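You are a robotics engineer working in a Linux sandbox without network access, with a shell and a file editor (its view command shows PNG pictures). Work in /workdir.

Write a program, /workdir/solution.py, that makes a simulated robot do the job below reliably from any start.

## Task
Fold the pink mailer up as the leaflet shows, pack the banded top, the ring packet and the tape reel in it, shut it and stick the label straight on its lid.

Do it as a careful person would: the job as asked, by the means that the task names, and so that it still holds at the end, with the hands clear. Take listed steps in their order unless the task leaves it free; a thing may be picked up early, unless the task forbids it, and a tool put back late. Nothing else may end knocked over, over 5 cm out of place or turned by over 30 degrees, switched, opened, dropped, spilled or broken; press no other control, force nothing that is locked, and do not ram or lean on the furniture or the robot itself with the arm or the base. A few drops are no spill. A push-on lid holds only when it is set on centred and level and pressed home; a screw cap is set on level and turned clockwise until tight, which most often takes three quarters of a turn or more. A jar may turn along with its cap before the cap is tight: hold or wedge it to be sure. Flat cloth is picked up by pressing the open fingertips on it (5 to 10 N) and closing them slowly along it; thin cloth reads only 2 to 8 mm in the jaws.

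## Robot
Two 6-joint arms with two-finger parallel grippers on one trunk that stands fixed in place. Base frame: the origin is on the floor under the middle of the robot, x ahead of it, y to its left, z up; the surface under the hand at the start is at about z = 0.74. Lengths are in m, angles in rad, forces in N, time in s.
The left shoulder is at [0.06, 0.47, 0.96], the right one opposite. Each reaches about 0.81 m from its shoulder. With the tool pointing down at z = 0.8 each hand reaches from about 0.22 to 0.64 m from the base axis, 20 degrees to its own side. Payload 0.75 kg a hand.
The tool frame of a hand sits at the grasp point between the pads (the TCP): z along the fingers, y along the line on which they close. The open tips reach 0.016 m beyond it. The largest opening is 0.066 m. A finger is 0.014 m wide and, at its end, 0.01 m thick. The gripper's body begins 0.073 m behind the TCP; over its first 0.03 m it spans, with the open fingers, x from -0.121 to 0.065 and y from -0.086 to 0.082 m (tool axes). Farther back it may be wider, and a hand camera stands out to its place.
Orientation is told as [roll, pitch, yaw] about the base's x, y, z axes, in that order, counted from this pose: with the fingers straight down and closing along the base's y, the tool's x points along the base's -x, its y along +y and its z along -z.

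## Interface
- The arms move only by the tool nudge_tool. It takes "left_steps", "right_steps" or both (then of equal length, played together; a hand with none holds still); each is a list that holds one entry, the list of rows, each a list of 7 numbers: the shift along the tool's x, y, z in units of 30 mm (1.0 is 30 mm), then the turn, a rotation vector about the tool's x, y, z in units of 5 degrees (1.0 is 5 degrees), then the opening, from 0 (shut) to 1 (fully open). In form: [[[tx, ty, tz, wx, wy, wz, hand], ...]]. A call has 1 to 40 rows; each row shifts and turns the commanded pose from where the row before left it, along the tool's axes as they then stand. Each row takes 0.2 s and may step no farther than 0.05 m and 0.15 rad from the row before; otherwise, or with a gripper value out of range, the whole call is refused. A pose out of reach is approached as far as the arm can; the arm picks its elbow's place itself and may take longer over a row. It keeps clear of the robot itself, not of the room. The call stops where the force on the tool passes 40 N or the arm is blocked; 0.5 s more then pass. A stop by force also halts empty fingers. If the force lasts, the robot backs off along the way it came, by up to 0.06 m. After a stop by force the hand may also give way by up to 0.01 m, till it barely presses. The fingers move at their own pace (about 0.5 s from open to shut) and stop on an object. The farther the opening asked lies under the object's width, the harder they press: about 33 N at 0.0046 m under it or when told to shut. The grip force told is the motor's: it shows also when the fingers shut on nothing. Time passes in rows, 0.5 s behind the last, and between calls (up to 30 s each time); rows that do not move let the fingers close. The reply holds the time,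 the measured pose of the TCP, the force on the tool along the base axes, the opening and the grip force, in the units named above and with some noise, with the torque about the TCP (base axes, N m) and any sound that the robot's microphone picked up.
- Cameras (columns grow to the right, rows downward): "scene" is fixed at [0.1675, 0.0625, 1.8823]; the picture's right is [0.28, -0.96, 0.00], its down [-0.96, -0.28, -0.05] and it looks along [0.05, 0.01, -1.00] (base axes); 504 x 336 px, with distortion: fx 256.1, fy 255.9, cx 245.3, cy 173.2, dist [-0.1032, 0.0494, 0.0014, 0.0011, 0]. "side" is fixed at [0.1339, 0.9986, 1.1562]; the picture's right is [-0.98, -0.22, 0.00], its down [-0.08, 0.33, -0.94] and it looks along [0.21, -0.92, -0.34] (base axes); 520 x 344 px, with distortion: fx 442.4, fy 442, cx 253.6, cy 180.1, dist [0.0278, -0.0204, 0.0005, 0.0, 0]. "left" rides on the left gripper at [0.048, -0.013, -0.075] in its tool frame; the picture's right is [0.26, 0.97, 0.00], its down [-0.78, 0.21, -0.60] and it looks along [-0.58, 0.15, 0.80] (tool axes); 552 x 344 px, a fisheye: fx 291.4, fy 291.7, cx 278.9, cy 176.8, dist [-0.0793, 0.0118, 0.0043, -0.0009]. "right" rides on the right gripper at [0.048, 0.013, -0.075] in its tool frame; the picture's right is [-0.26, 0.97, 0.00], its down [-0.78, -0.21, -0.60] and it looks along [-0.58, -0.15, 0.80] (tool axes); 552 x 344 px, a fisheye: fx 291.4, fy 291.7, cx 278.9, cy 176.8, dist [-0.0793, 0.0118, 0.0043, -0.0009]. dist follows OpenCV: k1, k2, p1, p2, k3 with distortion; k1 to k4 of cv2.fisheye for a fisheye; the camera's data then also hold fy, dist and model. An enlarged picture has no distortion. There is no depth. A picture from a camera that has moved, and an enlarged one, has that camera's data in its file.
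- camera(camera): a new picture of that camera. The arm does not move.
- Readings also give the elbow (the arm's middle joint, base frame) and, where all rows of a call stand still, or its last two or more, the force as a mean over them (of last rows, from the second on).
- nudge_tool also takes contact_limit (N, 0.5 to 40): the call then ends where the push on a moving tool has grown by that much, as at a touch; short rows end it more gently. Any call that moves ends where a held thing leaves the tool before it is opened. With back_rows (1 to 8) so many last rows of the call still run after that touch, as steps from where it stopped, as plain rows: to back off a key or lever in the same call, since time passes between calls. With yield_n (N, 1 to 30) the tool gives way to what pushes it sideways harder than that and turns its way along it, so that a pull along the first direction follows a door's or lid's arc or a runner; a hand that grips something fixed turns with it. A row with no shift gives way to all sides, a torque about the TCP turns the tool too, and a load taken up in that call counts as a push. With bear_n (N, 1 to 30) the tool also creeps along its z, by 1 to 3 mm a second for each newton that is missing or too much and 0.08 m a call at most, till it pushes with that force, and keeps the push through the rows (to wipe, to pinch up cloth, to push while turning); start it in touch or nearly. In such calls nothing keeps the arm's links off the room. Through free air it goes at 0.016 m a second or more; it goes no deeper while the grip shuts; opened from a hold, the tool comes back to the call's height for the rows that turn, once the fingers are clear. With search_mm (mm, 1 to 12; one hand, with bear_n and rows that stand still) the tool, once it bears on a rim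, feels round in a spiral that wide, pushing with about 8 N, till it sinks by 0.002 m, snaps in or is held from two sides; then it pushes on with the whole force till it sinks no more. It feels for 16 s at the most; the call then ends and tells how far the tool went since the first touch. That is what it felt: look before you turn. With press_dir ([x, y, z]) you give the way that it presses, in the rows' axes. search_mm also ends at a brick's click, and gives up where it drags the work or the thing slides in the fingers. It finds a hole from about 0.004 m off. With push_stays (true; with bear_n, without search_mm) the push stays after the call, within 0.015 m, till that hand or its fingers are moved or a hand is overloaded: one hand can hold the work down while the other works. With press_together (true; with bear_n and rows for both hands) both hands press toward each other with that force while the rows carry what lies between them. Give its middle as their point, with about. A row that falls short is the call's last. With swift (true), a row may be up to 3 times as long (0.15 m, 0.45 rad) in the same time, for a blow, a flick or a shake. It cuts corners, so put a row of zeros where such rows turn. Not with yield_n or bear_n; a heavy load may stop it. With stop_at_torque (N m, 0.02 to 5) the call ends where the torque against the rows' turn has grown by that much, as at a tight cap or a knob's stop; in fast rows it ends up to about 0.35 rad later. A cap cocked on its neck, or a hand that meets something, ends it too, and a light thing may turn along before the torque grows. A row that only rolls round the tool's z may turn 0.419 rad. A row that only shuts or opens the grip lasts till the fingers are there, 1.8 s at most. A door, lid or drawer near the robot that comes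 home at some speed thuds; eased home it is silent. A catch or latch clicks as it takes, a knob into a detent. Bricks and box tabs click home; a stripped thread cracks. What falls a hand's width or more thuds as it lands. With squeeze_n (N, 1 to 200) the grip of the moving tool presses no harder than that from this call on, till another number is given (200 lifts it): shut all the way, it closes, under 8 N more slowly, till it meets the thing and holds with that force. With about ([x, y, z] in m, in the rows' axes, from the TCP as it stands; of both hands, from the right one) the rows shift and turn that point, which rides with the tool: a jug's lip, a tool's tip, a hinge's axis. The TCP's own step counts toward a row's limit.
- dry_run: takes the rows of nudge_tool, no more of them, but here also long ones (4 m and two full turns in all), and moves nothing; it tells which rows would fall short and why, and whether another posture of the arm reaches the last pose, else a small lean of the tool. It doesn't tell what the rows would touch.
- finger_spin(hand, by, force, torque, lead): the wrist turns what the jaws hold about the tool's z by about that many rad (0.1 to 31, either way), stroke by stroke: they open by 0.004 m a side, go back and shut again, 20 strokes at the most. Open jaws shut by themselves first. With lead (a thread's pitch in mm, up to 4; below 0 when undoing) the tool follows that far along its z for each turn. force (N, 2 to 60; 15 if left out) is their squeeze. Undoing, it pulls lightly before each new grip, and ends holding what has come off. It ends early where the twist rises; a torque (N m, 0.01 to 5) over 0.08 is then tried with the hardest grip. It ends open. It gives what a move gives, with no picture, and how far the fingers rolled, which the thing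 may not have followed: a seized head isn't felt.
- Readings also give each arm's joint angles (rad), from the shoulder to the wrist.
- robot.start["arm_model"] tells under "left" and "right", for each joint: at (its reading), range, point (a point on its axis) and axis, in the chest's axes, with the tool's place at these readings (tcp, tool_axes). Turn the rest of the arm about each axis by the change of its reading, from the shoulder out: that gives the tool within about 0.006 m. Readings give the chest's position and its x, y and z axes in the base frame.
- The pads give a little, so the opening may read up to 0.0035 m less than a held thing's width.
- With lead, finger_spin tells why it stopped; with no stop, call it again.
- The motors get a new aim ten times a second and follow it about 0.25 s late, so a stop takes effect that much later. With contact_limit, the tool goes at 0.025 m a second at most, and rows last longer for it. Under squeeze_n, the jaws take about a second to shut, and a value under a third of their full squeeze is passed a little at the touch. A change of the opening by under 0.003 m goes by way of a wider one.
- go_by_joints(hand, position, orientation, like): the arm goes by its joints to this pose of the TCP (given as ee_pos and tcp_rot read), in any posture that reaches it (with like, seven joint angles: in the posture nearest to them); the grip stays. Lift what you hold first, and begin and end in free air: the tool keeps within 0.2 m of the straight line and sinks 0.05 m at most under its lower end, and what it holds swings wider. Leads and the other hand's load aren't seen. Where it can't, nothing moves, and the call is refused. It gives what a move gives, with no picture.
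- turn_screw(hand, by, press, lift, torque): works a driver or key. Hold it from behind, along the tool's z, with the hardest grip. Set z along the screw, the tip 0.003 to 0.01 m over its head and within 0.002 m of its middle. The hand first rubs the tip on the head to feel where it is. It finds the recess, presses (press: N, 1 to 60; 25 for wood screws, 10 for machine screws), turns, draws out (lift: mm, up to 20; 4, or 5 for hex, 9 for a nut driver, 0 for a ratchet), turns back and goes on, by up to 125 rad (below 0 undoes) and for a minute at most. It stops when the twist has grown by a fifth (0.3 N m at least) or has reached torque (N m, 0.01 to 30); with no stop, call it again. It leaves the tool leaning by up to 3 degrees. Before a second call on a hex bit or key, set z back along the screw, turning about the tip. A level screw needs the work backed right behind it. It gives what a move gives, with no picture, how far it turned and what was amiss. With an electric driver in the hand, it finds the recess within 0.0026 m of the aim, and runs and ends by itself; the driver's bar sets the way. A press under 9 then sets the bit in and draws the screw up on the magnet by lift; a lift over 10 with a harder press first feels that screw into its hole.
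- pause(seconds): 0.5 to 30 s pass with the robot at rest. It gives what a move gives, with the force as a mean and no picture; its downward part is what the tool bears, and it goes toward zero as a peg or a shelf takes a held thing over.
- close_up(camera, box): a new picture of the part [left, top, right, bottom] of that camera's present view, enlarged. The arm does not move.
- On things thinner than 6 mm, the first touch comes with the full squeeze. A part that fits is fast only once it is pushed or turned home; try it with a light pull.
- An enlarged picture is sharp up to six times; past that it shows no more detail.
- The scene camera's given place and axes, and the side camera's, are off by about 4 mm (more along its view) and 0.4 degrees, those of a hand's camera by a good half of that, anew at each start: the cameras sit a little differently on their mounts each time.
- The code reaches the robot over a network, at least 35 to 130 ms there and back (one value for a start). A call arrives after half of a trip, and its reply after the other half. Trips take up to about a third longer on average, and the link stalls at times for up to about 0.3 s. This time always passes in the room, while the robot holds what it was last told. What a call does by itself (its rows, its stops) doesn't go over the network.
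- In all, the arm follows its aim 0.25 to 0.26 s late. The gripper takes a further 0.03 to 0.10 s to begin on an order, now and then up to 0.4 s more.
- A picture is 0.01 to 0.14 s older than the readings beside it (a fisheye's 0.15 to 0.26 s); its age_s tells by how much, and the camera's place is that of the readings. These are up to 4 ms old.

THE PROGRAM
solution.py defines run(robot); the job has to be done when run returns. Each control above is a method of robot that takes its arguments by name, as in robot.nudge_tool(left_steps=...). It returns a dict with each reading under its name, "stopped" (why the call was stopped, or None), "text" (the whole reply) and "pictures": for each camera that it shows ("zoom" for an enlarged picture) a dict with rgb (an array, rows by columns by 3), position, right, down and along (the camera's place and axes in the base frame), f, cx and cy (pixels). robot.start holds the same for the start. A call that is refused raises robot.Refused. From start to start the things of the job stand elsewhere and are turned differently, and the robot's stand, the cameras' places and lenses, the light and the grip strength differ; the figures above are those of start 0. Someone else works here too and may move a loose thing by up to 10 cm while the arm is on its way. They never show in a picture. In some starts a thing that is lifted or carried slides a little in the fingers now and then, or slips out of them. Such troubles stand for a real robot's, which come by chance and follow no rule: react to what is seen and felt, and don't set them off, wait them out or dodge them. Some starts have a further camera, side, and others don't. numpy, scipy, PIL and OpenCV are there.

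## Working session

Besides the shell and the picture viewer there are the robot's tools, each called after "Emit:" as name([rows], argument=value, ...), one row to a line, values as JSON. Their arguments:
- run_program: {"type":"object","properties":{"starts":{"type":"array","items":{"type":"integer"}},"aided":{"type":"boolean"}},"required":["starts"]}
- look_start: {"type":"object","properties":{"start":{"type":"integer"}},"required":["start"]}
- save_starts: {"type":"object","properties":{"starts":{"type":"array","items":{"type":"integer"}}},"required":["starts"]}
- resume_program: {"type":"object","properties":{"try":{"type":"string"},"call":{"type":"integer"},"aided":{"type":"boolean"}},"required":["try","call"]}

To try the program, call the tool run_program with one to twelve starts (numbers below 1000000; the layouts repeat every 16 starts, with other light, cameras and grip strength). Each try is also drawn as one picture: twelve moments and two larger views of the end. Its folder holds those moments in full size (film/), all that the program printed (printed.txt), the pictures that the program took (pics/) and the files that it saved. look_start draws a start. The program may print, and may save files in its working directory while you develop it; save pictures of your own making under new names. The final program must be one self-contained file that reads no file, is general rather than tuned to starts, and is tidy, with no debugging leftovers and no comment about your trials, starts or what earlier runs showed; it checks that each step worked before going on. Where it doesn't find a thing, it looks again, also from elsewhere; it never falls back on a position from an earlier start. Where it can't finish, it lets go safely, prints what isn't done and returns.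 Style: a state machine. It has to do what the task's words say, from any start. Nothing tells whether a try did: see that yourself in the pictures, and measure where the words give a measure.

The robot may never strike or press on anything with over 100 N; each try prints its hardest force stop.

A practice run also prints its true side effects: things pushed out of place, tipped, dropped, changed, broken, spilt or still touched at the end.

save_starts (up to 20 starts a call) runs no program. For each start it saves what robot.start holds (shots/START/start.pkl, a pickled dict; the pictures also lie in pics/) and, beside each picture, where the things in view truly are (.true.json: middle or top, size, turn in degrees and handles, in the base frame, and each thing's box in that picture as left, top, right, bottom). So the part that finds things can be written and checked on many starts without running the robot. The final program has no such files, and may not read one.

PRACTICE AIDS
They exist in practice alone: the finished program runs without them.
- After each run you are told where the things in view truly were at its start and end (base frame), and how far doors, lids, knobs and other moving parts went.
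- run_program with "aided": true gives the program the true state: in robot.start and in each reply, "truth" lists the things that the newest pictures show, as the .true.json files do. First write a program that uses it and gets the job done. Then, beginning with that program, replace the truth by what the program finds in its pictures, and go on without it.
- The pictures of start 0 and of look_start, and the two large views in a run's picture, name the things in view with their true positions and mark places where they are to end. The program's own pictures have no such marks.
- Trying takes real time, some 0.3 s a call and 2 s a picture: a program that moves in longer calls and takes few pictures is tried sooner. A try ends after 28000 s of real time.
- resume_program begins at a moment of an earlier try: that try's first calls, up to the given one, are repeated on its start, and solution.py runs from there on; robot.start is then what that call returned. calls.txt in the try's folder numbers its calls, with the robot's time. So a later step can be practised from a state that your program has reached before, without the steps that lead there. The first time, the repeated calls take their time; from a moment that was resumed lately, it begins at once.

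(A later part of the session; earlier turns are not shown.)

```bash
cd /workdir; ls -R runs/002_start5; cat runs/002_start5/calls.txt
```

```text
runs/002_start5:
a.pkl
a1.pkl
b.pkl
b1.pkl
c.pkl
c1.pkl
c2.pkl
c3.pkl
c4.pkl
c5.pkl
calls.txt
d.pkl
film
film.png
pics
printed.txt
solution.py

runs/002_start5/film:
00_0s.png
01_0s.png
02_6s.png
03_6s.png
04_6s.png
05_6s.png
06_8s.png
07_8s.png
08_8s.png
09_8s.png
10_9s.png
11_9s.png

runs/002_start5/pics:
000_left.json
000_left.png
000_right.json
000_right.png
000_scene.json
000_scene.png
000_side.json
000_side.png
003_left.json
003_left.png
004_zoom.json
004_zoom.png
007_left.json
007_left.png
008_zoom.json
008_zoom.png
010_scene.json
010_scene.png
011_zoom.json
011_zoom.png
012_zoom.json
012_zoom.png
013_zoom.json
013_zoom.png
014_zoom.json
014_zoom.png
015_zoom.json
015_zoom.png
016_side.json
016_side.png
1 1.8 s go_by_joints
2 3.1 s go_by_joints
3 3.2 s camera
4 3.2 s close_up
5 5.5 s go_by_joints
6 5.6 s camera
7 5.6 s close_up
8 8.2 s go_by_joints
9 8.2 s camera
10 8.3 s close_up
11 8.3 s close_up
12 8.4 s close_up
13 8.5 s close_up
14 8.5 s close_up
15 8.6 s camera
```

View /workdir/runs/002_start5/film.png

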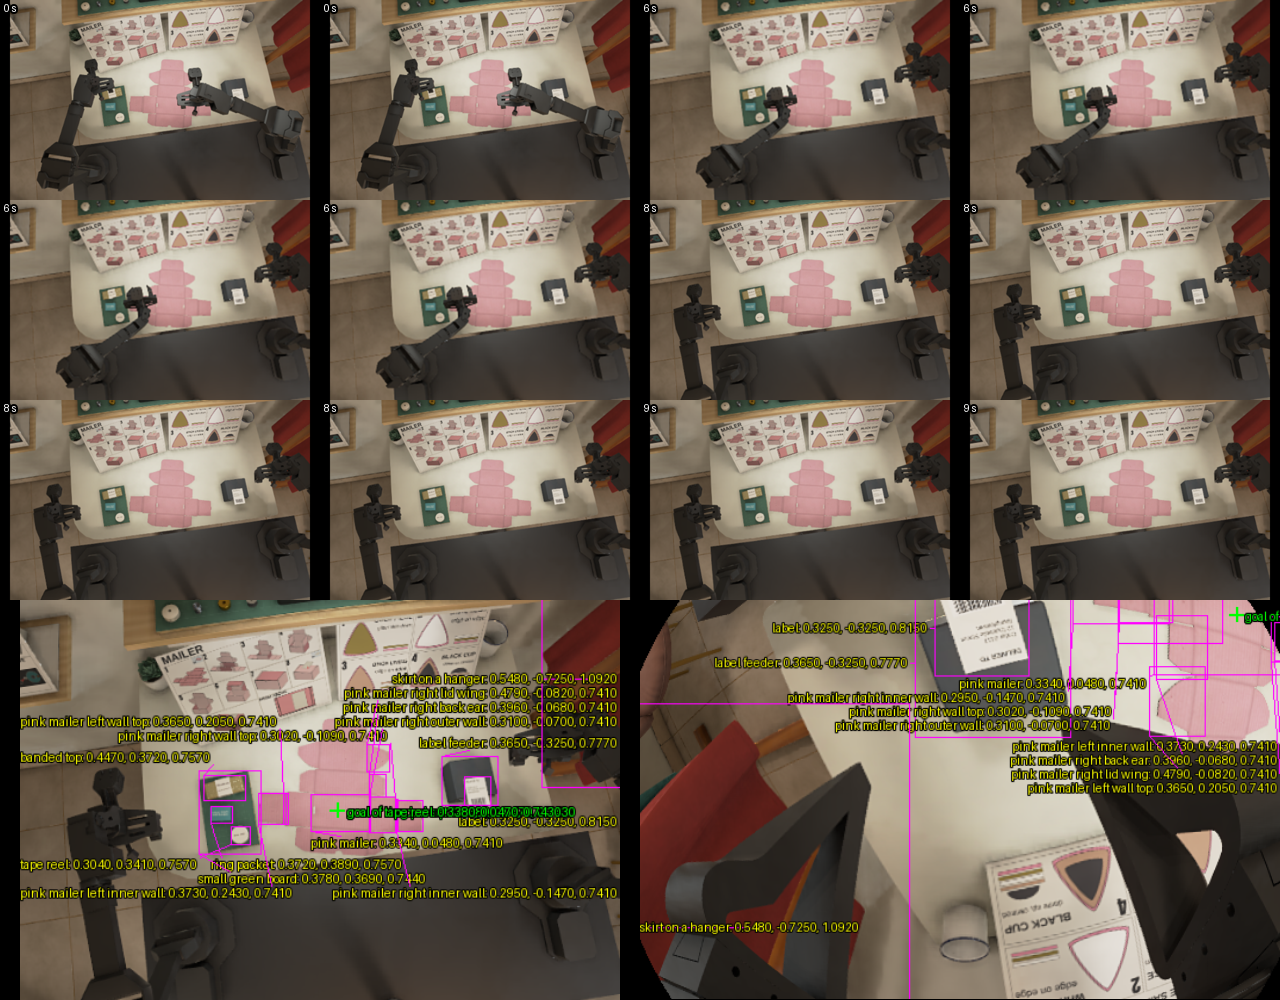

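```bash
cd /workdir; python3 -c "
import cv2,numpy as np
P='runs/002_start5/pics/'
L=[cv2.imread(P+n+'.png') for n in ['003_left','004_zoom','007_left','008_zoom','011_zoom','012_zoom','013_zoom','014_zoom','015_zoom']]
print([l.shape for l in L])
def pad(i):
    o=np.zeros((350,560,3),np.uint8); o[:i.shape[0],:i.shape[1]]=i; return o
L=[pad(l) for l in L]
cv2.imwrite('v/a.png',np.vstack([np.hstack(L[i*3:i*3+3]) for i in range(3)]))
"
```

```text
[(344, 552, 3), (552, 552, 3), (344, 552, 3), (552, 552, 3), (332, 504, 3), (332, 504, 3), (332, 504, 3), (332, 504, 3), (332, 504, 3)]Traceback (most recent call last):
  File "<string>", line 8, in <module>
    L=[pad(l) for l in L]
       ~~~^^^
  File "<string>", line 7, in pad
    o=np.zeros((350,560,3),np.uint8); o[:i.shape[0],:i.shape[1]]=i; return o
                                      ~^^^^^^^^^^^^^^^^^^^^^^^^^
ValueError: could not broadcast input array from shape (552,552,3) into shape (350,552,3)
```

View /workdir/v/a.png

```text
The path /workdir/v/a.png does not exist. Please provide a valid path.
```

```bash
cd /workdir; cat > mont.py <<'EOF'
import cv2,numpy as np,sys,os
def mont(files,out,cols=3,scale=1.0):
    L=[cv2.imread(f) if isinstance(f,str) else f for f in files]
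    L=[cv2.resize(l,None,fx=scale,fy=scale,interpolation=cv2.INTER_CUBIC if scale>1 else cv2.INTER_AREA) for l in L]
    for l,f in zip(L,files):
        if isinstance(f,str):
            cv2.putText(l,os.path.basename(f)[:-4],(3,14),0,0.5,(0,0,0),3);cv2.putText(l,os.path.basename(f)[:-4],(3,14),0,0.5,(0,255,255),1)
    rows=[]
    W=max(l.shape[1] for l in L)
    for i in range(0,len(L),cols):
        r=L[i:i+cols]; H=max(l.shape[0] for l in r)
        o=np.zeros((H,W*cols,3),np.uint8)
        for j,l in enumerate(r): o[:l.shape[0],j*W:j*W+l.shape[1]]=l
        rows.append(o)
    cv2.imwrite(out,np.vstack(rows))
if __name__=='__main__':
    mont(sys.argv[3:],'/workdir/v/a.png',int(sys.argv[1]),float(sys.argv[2]))
EOF
P=runs/002_start5/pics; python3 mont.py 3 1.2 $P/003_left.png $P/004_zoom.png $P/008_zoom.png $P/011_zoom.png $P/012_zoom.png $P/013_zoom.png $P/014_zoom.png $P/015_zoom.png $P/007_left.png
```

```text
(no output)
```

View /workdir/v/a.png

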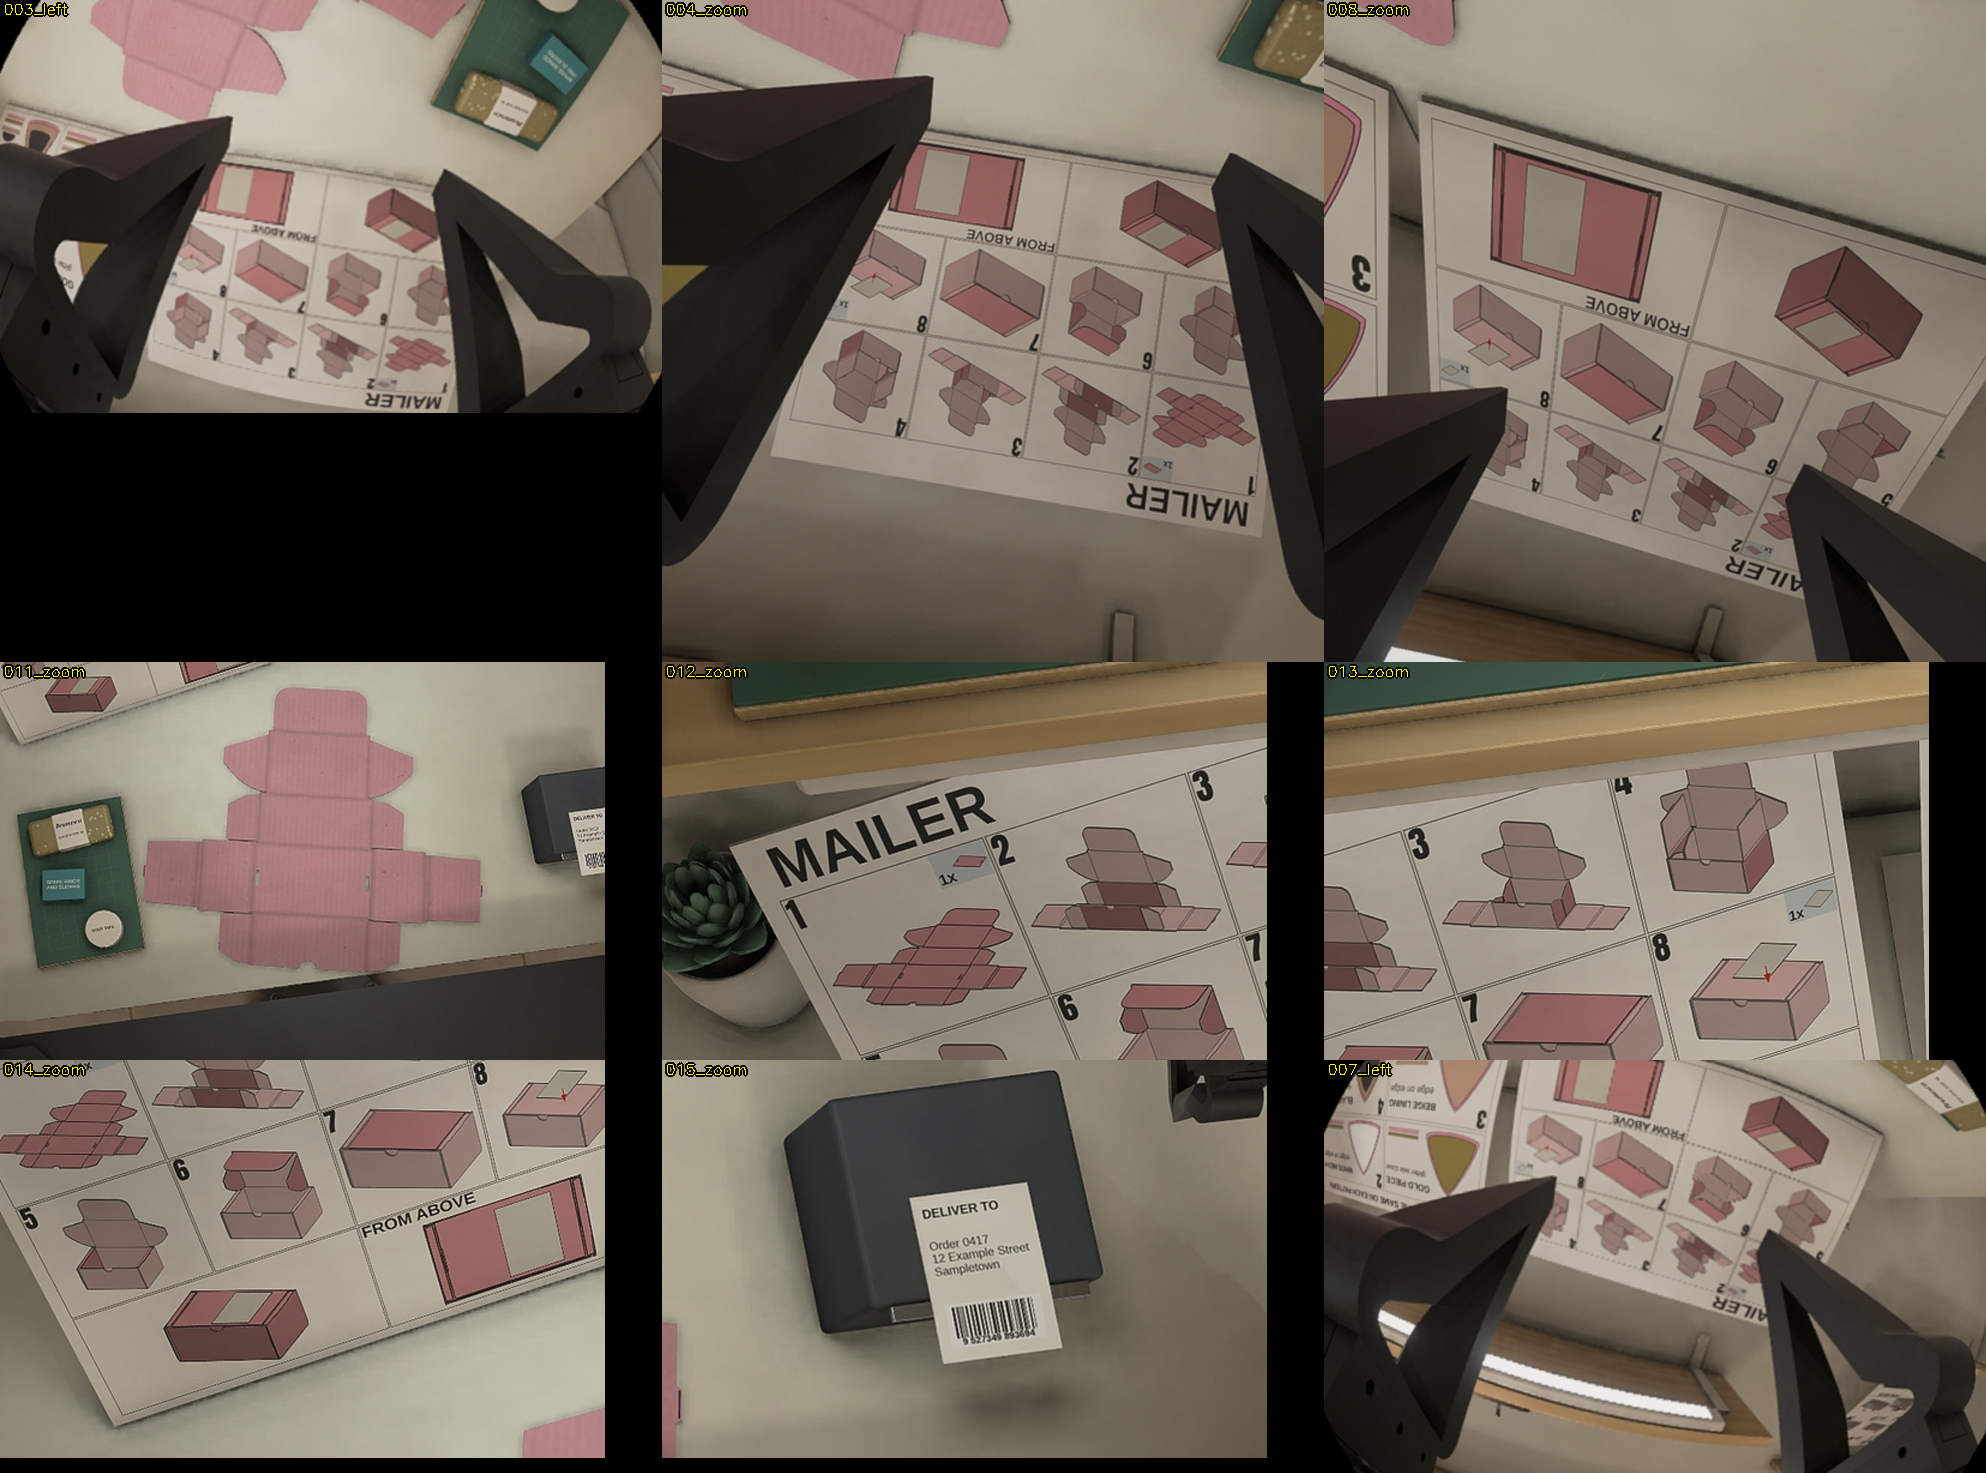

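```bash
cd /workdir; cat > solution.py <<'EOF'
import numpy as np, cv2, pickle, json
def run(robot):
    def save(n,r):
        pickle.dump(r,open(n+'.pkl','wb'))
    r=robot.go_by_joints(hand='right',position=[0.30,-0.55,1.05],orientation=[0,0,0])
    r=robot.go_by_joints(hand='left',position=[0.30,0.5,1.05],orientation=[0,0,0])
    k=0
    for bx in [[120,28,160,62],[152,20,192,54],[184,12,224,46],[214,4,254,38],[130,52,170,86],[160,44,200,78],[190,36,230,70],[220,28,260,62],[150,76,200,112],[205,60,260,100]]:
        r=robot.close_up(camera='scene',box=bx)
    for y in (95,135,175,205):
        for x in (195,245,295):
            r=robot.close_up(camera='scene',box=[x,y,x+66,y+44]); save(f'z{k}',r); k+=1
    r=robot.camera(camera='side'); save('d',r)
    r=robot.close_up(camera='side',box=[150,100,450,300]); save('d1',r)
    print(json.dumps(r['truth'],indent=0))
    r=robot.go_by_joints(hand='right',position=[0.33,-0.15,0.80],orientation=[-1.2,0,0])
    r=robot.camera(camera='right'); save('e',r)
    print(json.dumps(r['truth']))
    r=robot.camera(camera='side'); save('e1',r)
EOF
```

```text
(no output)
```

Emit:
run_program(starts=[5], aided=true)

```text
start 5: the program crashed; ended at 5 s after 27 calls; force stops 0; side effects: none; picture: runs/003_start5/film.png
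truly, at the start (base frame, m): pink mailer middle [0.334, 0.048, 0.741], turned -101.0 degrees; banded top middle [0.447, 0.372, 0.757], turned -83.0 degrees; pink mailer inside top [0.338, 0.047, 0.743], turned -101.0 degrees; ring packet middle [0.372, 0.389, 0.757], turned -95.0 degrees; tape reel middle [0.304, 0.341, 0.757], turned -87.0 degrees; label middle [0.325, -0.325, 0.815], turned -90.0 degrees; small green board middle [0.378, 0.369, 0.744], turned -87.0 degrees; pink mailer left inner wall middle [0.373, 0.243, 0.741], turned to 0.0 degrees (shut 90.0, open 0.0); pink mailer left wall top middle [0.365, 0.205, 0.741], turned to 0.0 degrees (shut 90.0, open 0.0); pink mailer right outer wall middle [0.31, -0.07, 0.741], turned to -0.0 degrees (shut 90.0, open 0.0); pink mailer right front ear middle [0.232, -0.035, 0.741], turned to -0.0 degrees (shut 90.0, open 0.0); pink mailer right wall top middle [0.302, -0.109, 0.741], turned to 0.0 degrees (shut 90.0, open 0.0); pink mailer front wall middle [0.25, 0.065, 0.741], turned to -0.0 degrees (shut 90.0, open 0.0); pink mailer left outer wall middle [0.357, 0.166, 0.741], turned to -0.0 degrees (shut 90.0, open 0.0); pink mailer right back ear middle [0.396, -0.068, 0.741], turned to 0.0 degrees (shut 90.0, open 0.0); pink mailer right inner wall middle [0.295, -0.147, 0.741], turned to 0.0 degrees (shut 90.0, open 0.0)
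truly, at the end (base frame, m): pink mailer middle [0.334, 0.048, 0.741], turned -101.0 degrees; banded top middle [0.447, 0.372, 0.757], turned -83.0 degrees; pink mailer inside top [0.338, 0.047, 0.743], turned -101.0 degrees; ring packet middle [0.372, 0.389, 0.757], turned -95.0 degrees; tape reel middle [0.304, 0.341, 0.757], turned -87.0 degrees; label middle [0.325, -0.325, 0.815], turned -90.0 degrees; skirt on a hanger middle [0.548, -0.725, 1.092], turned -178.0 degrees; small green board middle [0.378, 0.369, 0.744], turned -87.0 degrees; label feeder middle [0.365, -0.325, 0.777], turned -90.0 degrees; blouse on a hanger middle [0.544, -0.802, 1.118], turned 178.0 degrees; pink mailer left inner wall middle [0.373, 0.243, 0.741], turned to 0.0 degrees (shut 90.0, open 0.0); pink mailer left wall top middle [0.365, 0.205, 0.741], turned to 0.0 degrees (shut 90.0, open 0.0)
truly, parts that move: pink mailer left inner wall turns from 90 (shut) to 0 (open) degrees: 0 at the start, 0 to 0 on the way, 0 at the end; pink mailer left wall top turns from 90 (shut) to 0 (open) degrees: 0 at the start, 0 to 0 on the way, 0 at the end; pink mailer right outer wall turns from 90 (shut) to 0 (open) degrees: -0 at the start, -0 to -0 on the way, -0 at the end; pink mailer right front ear turns from 90 (shut) to 0 (open) degrees: -0 at the start, -0 to -0 on the way, -0 at the end; pink mailer right wall top turns from 90 (shut) to 0 (open) degrees: 0 at the start, 0 to 0 on the way, 0 at the end; pink mailer front wall turns from 90 (shut) to 0 (open) degrees: -0 at the start, -0 to -0 on the way, -0 at the end; pink mailer left outer wall turns from 90 (shut) to 0 (open) degrees: -0 at the start, -0 to -0 on the way, -0 at the end; pink mailer right back ear turns from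 90 (shut) to 0 (open) degrees: 0 at the start, 0 to 0 on the way, 0 at the end

"foot_top_z": [
0.74,
0.743
]
},
{
"name": "banded top",
"centre": [
0.447,
0.372,
0.757
],
"size": [
0.115,
0.05,
0.017
],
"yaw": -83.0,
"tilt": 0,
"foot_top_z": [
0.749,
0.766
]
},
{
"name": "pink mailer inside",
"top": [
0.338,
0.047,
0.743
],
"size": [
0.122,
0.071
],
"yaw": -101.0
},
{
"name": "ring packet",
"centre": [
0.372,
0.389,
0.757
],
"size": [
0.058,
0.042,
0.016
],
"yaw": -95.0,
"tilt": 0,
"foot_top_z": [
0.749,
0.765
]
},
{
"name": "tape reel",
"centre": [
0.304,
0.341,
0.757
],
"size": [
0.05,
0.05,
0.016
],
"yaw": -87.0,
"tilt": 0,
"foot_top_z": [
0.749,
0.765
]
},
{
"name": "label",
"centre": [
0.325,
-0.325,
0.815
],
"size": [
0.06,
0.085,
0.0
],
"yaw": -90.0,
"tilt": 0,
"foot_top_z": [
0.814,
0.816
]
},
{
"name": "skirt on a hanger",
"centre": [
0.548,
-0.725,
1.092
],
"size": [
0.48,
0.836,
0.048
],
"yaw": -178.0,
"tilt": 90,
"foot_top_z": [
0.666,
1.519
],
"handles": [
[
0.548,
-0.729,
1.441
]
]
},
{
"name": "small green board",
"centre": [
0.378,
0.369,
0.744
],
"size": [
0.15,
0.22,
0.009
],
"yaw": -87.0,
"tilt": 0,
"foot_top_z": [
0.74,
0.749
]
},
{
"name": "label feeder",
"centre": [
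0.365,
-0.325,
0.777
],
"size": [
0.12,
0.118,
0.075
],
"yaw": -90.0,
"tilt": 0,
"foot_top_z": [
0.74,
0.815
]
},
{
"name": "blouse on a hanger",
"centre": [
0.544,
-0.802,
1.118
],
"size": [
0.499,
0.767,
0.044
],
"yaw": 178.0,
"tilt": 90,
"foot_top_z": [
0.718,
1.519
],
"handles": [
[
0.548,
-0.799,
1.441
]
]
},
{
"name": "pink mailer left inner wall",
"centre": [
0.373,
0.243,
0.741
],
"handles": [
[
0.378,
0.271,
0.741
]
],
"moves": "turns",
"axis": [
0.98,
-0.2,
0.0
],
"pivot": [
0.366,
0.208,
0.741
],
"now": 0.0,
"shut_open": [
90.0,
0.0
]
},
{
"name": "pink mailer left wall top",
"centre": [
0.365,
0.205,
0.741
],
"moves": "turns",
"axis": [
0.98,
-0.2,
0.0
],
"pivot": [
0.364,
0.201,
0.741
],
"now": 0.0,
"shut_open": [
90.0,
0.0
]
}
]
Traceback (most recent call last):
  File "solution.py", line 16, in run
    r=robot.go_by_joints(hand='right',position=[0.33,-0.15,0.80],orientation=[-1.2,0,0])
Refused: it found no way there; nothing moved
```

```bash
cd /workdir; P=runs/003_start5/pics; ls $P | grep png | tr '\n' ' '; python3 mont.py 3 1.3 $(ls $P/*zoom.png | head -10)
```

```text
000_left.png 000_right.png 000_scene.png 000_side.png 003_zoom.png 004_zoom.png 005_zoom.png 006_zoom.png 007_zoom.png 008_zoom.png 009_zoom.png 010_zoom.png 011_zoom.png 012_zoom.png 013_zoom.png 014_zoom.png 015_zoom.png 016_zoom.png 017_zoom.png 018_zoom.png 019_zoom.png 020_zoom.png 021_zoom.png 022_zoom.png 023_zoom.png 024_zoom.png 025_side.png 026_zoom.png 
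```

View /workdir/v/a.png

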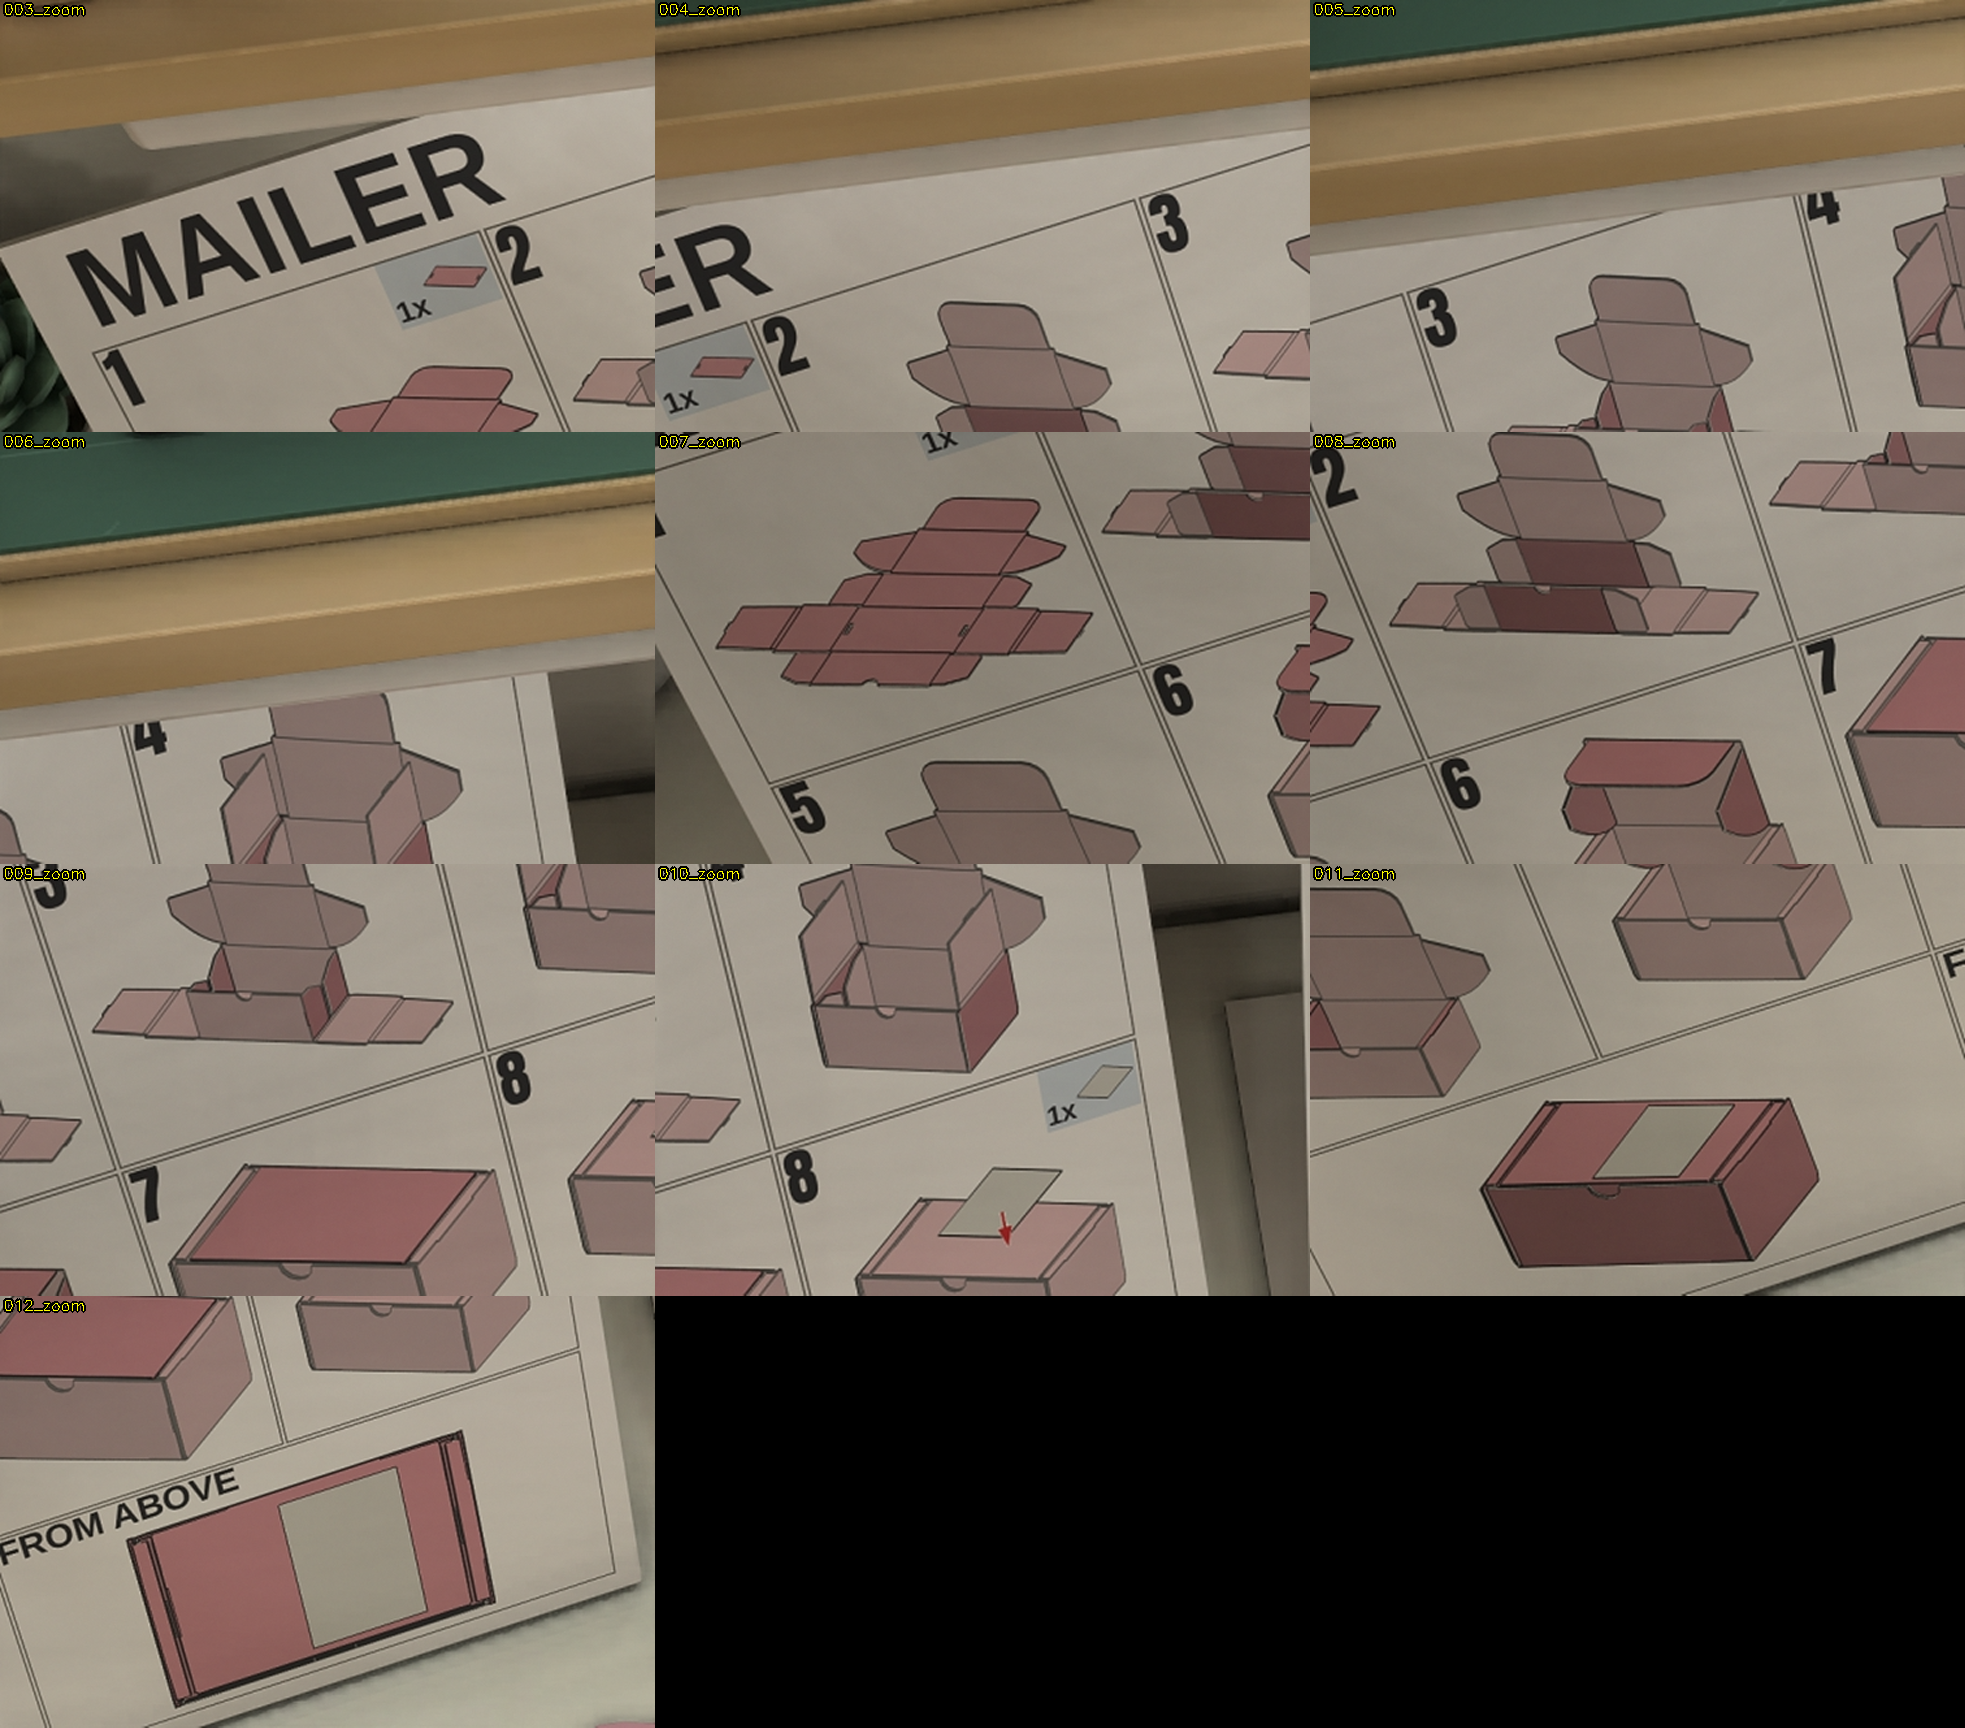

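```bash
cd /workdir; cat > rect0.py <<'EOF'
import pickle,cv2,numpy as np,json,glob
def proj(p,P):
    d=P-p['position']
    z=d@p['along']; return np.stack([p['f']*(d@p['right'])/z+p['cx'],p['f']*(d@p['down'])/z+p['cy']],-1)
c=np.array([0.334,0.048,0.743]); a=np.radians(-101.0)
u=np.array([np.cos(a),np.sin(a),0]); v=np.array([-np.sin(a),np.cos(a),0])
S=3000
U,V=np.meshgrid(np.arange(-0.27,0.27,1/S),np.arange(0.33,-0.15,-1/S))
P=c+U[...,None]*u+V[...,None]*v
out=np.zeros(U.shape+(3,),np.uint8);best=np.full(U.shape,-1e9)
for k in range(12):
    p=pickle.load(open(f'runs/003_start5/z{k}.pkl','rb'))['pictures']['zoom']
    q=proj(p,P).astype(np.float32)
    h,w=p['rgb'].shape[:2]
    m=np.minimum(np.minimum(q[...,0],w-1-q[...,0]),np.minimum(q[...,1],h-1-q[...,1]))
    im=cv2.remap(p['rgb'],q[...,0],q[...,1],cv2.INTER_CUBIC)
    s=(m>best)&(m>0); out[s]=im[s]; best[s]=m[s]
out=out[:,:,::-1].copy()
cv2.imwrite('v/blank.png',out)
for x in np.arange(-0.25,0.26,0.05):
    X=int(round((x+0.27)*S)); cv2.line(out,(X,0),(X,out.shape[0]),(255,0,0),1); cv2.putText(out,f'{x*1000:.0f}',(X+2,15),0,0.5,(255,0,0))
for y in np.arange(-0.1,0.31,0.05):
    Y=int(round((0.33-y)*S)); cv2.line(out,(0,Y),(out.shape[1],Y),(255,0,0),1); cv2.putText(out,f'{y*1000:.0f}',(2,Y-2),0,0.5,(255,0,0))
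cv2.imwrite('v/a.png',out)
# all truths in mailer frame
acc={}
for s in range(16):
    T={}
    for f in glob.glob(f'shots/{s}/pics/*.true.json'):
        for t in json.load(open(f))['things']: T[t['name']]=t
    m=T['pink mailer']; c=np.array(m['centre'])
    fw=[t for n,t in T.items() if n=='pink mailer lid' or n=='pink mailer back wall']
    a=np.radians(m['yaw']); u=np.array([np.cos(a),np.sin(a),0]); v=np.array([-np.sin(a),np.cos(a),0]); R=np.array([u,v,[0,0,1]])
    for n,t in T.items():
        if 'pivot' in t:
            acc.setdefault(n,[]).append(np.r_[R@(np.array(t['centre'])-c),R@(np.array(t['pivot'])-c),R@np.array(t['axis']),R@(np.array(t['handles'][0])-c) if 'handles' in t else [0,0,0]])
np.set_printoptions(precision=1,suppress=True,linewidth=200)
for n in sorted(acc): print(f'{n:32s}',len(acc[n]),np.mean(acc[n],0)*np.r_[[1000]*6,[1]*3,[1000]*3])
EOF
python3 rect0.py
```

```text
pink mailer back wall            13 [ 0.2 85.7  0.   0.1 48.9  0.   1.  -0.   0.   0.   0.   0. ]
pink mailer front wall           16 [  0.  -85.1   0.   -0.2 -49.    0.   -1.    0.    0.    0.    0.    0. ]
pink mailer left back ear        12 [-101.4   84.2    0.   -79.8   86.4    0.     0.     1.     0.  -116.6   80.4    0. ]
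pink mailer left front ear       13 [-101.7  -83.9    0.   -80.1  -86.1    0.     0.     1.     0.  -117.   -80.1    0. ]
pink mailer left inner wall      5 [-198.8    0.     0.  -163.     0.     0.     0.     1.     0.  -227.1   -0.2    0. ]
pink mailer left lid wing        2 [ -98.9  167.6    0.   -72.3  167.6    0.    -0.     1.     0.  -128.   175.7    0. ]
pink mailer left outer wall      15 [-120.     0.2    0.1  -83.2    0.1    0.     0.     1.     0.     0.     0.     0. ]
pink mailer left wall top        7 [-159.9   -0.2    0.1 -156.2   -0.3    0.1    0.     1.     0.     0.     0.     0. ]
pink mailer lid                  4 [ -0.  169.9   0.   -0.  122.2   0.    1.   -0.    0.    0.    0.    0. ]
pink mailer right back ear       15 [101.6  83.8   0.   80.   86.2   0.   -0.   -1.    0.  116.8  80.1   0. ]
pink mailer right front ear      13 [101.1 -84.5   0.   79.5 -86.3   0.   -0.   -1.    0.  116.7 -80.6   0. ]
pink mailer right inner wall     5 [198.6  -0.7   0.  163.1  -0.3   0.   -0.   -1.    0.  226.9  -0.6   0. ]
pink mailer right lid wing       1 [ 99.4 167.4   0.   72.6 167.1   0.   -0.   -1.    0.  128.  175.7   0. ]
pink mailer right outer wall     16 [120.1  -0.2   0.   83.4  -0.2   0.   -0.   -1.    0.    0.    0.    0. ]
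pink mailer right wall top       11 [159.9  -0.4   0.  156.3  -0.4   0.   -0.   -1.    0.    0.    0.    0. ]
```

View /workdir/v/a.png

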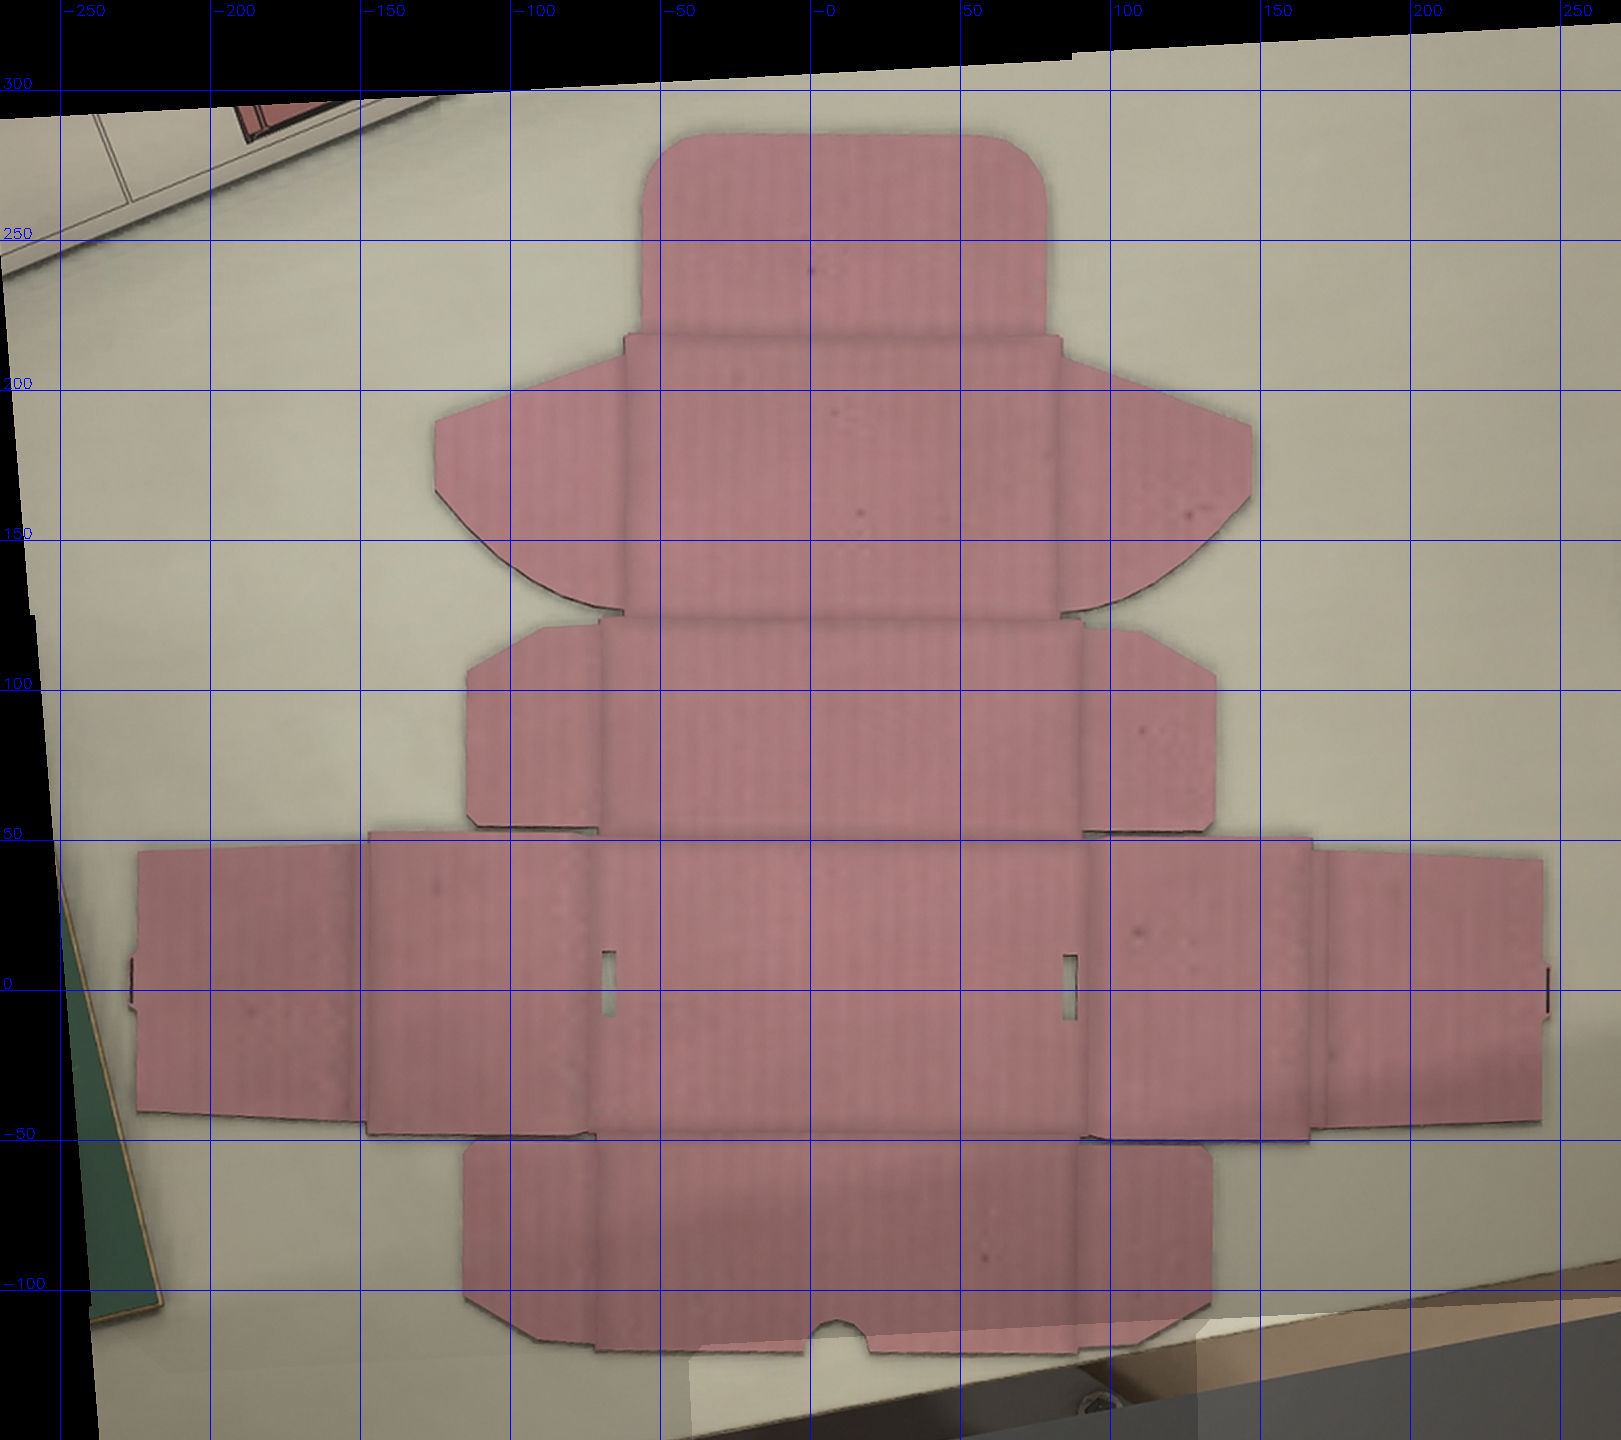

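```bash
cd /workdir; python3 -c "import mujoco; print(mujoco.__version__)"; cat > solution.py <<'EOF'
import numpy as np, cv2, pickle, json, time
def proj(p,P):
    d=np.array(P)-p['position']
    z=d@p['along']; return np.array([p['f']*(d@p['right'])/z+p['cx'],p['f']*(d@p['down'])/z+p['cy']])
def run(robot):
    def save(n,r):
        pickle.dump(r,open(n+'.pkl','wb'))
    side=robot.start['pictures']['side']
    print({k:v for k,v in side.items() if k!='rgb'})
    def zoom(n,P,h):
        q=proj(side,P); r=robot.close_up(camera='side',box=[int(q[0]-h*1.5),int(q[1]-h),int(q[0]+h*1.5),int(q[1]+h)]); save(n,r)
    r=robot.go_by_joints(hand='right',position=[0.30,-0.45,1.05],orientation=[0,0,0])
    r=robot.go_by_joints(hand='left',position=[0.40,0.25,0.85],orientation=[0,0,0])
    print(r['text'])
    zoom('g0',[0.40,0.25,0.93],95)
    zoom('g0b',[0.40,0.25,0.87],40)
    for i in range(3):
        r=robot.nudge_tool(left_steps=[[[0,0,0,0,0,0,1]]]); print(r['time_s'],r['left_ee_pos'],r['left_tcp_rot'],r['left_force'],list(r['pictures']))
    for i in range(3):
        r=robot.nudge_tool(left_steps=[[[0.1,0,0,0,0,0,1]]]); print(r['time_s'],r['left_ee_pos'],r['left_tcp_rot'],r['left_force'])
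    r=robot.go_by_joints(hand='left',position=[0.40,0.25,0.85],orientation=[0,0,-1.57])
    zoom('g1',[0.40,0.25,0.93],95)
    zoom('g1b',[0.40,0.25,0.87],40)
    r=robot.nudge_tool(left_steps=[[[0,0,0,0,0,0,0]]]); print(r['text'])
    zoom('g2',[0.40,0.25,0.93],95)
    zoom('g2b',[0.40,0.25,0.87],40)
    r=robot.camera(camera='left'); save('h',r)
    r=robot.dry_run(left_steps=[[[0,-10,0,0,0,0,0]]]); print(r['text'], list(r))
EOF
```

```text
3.10.0
```

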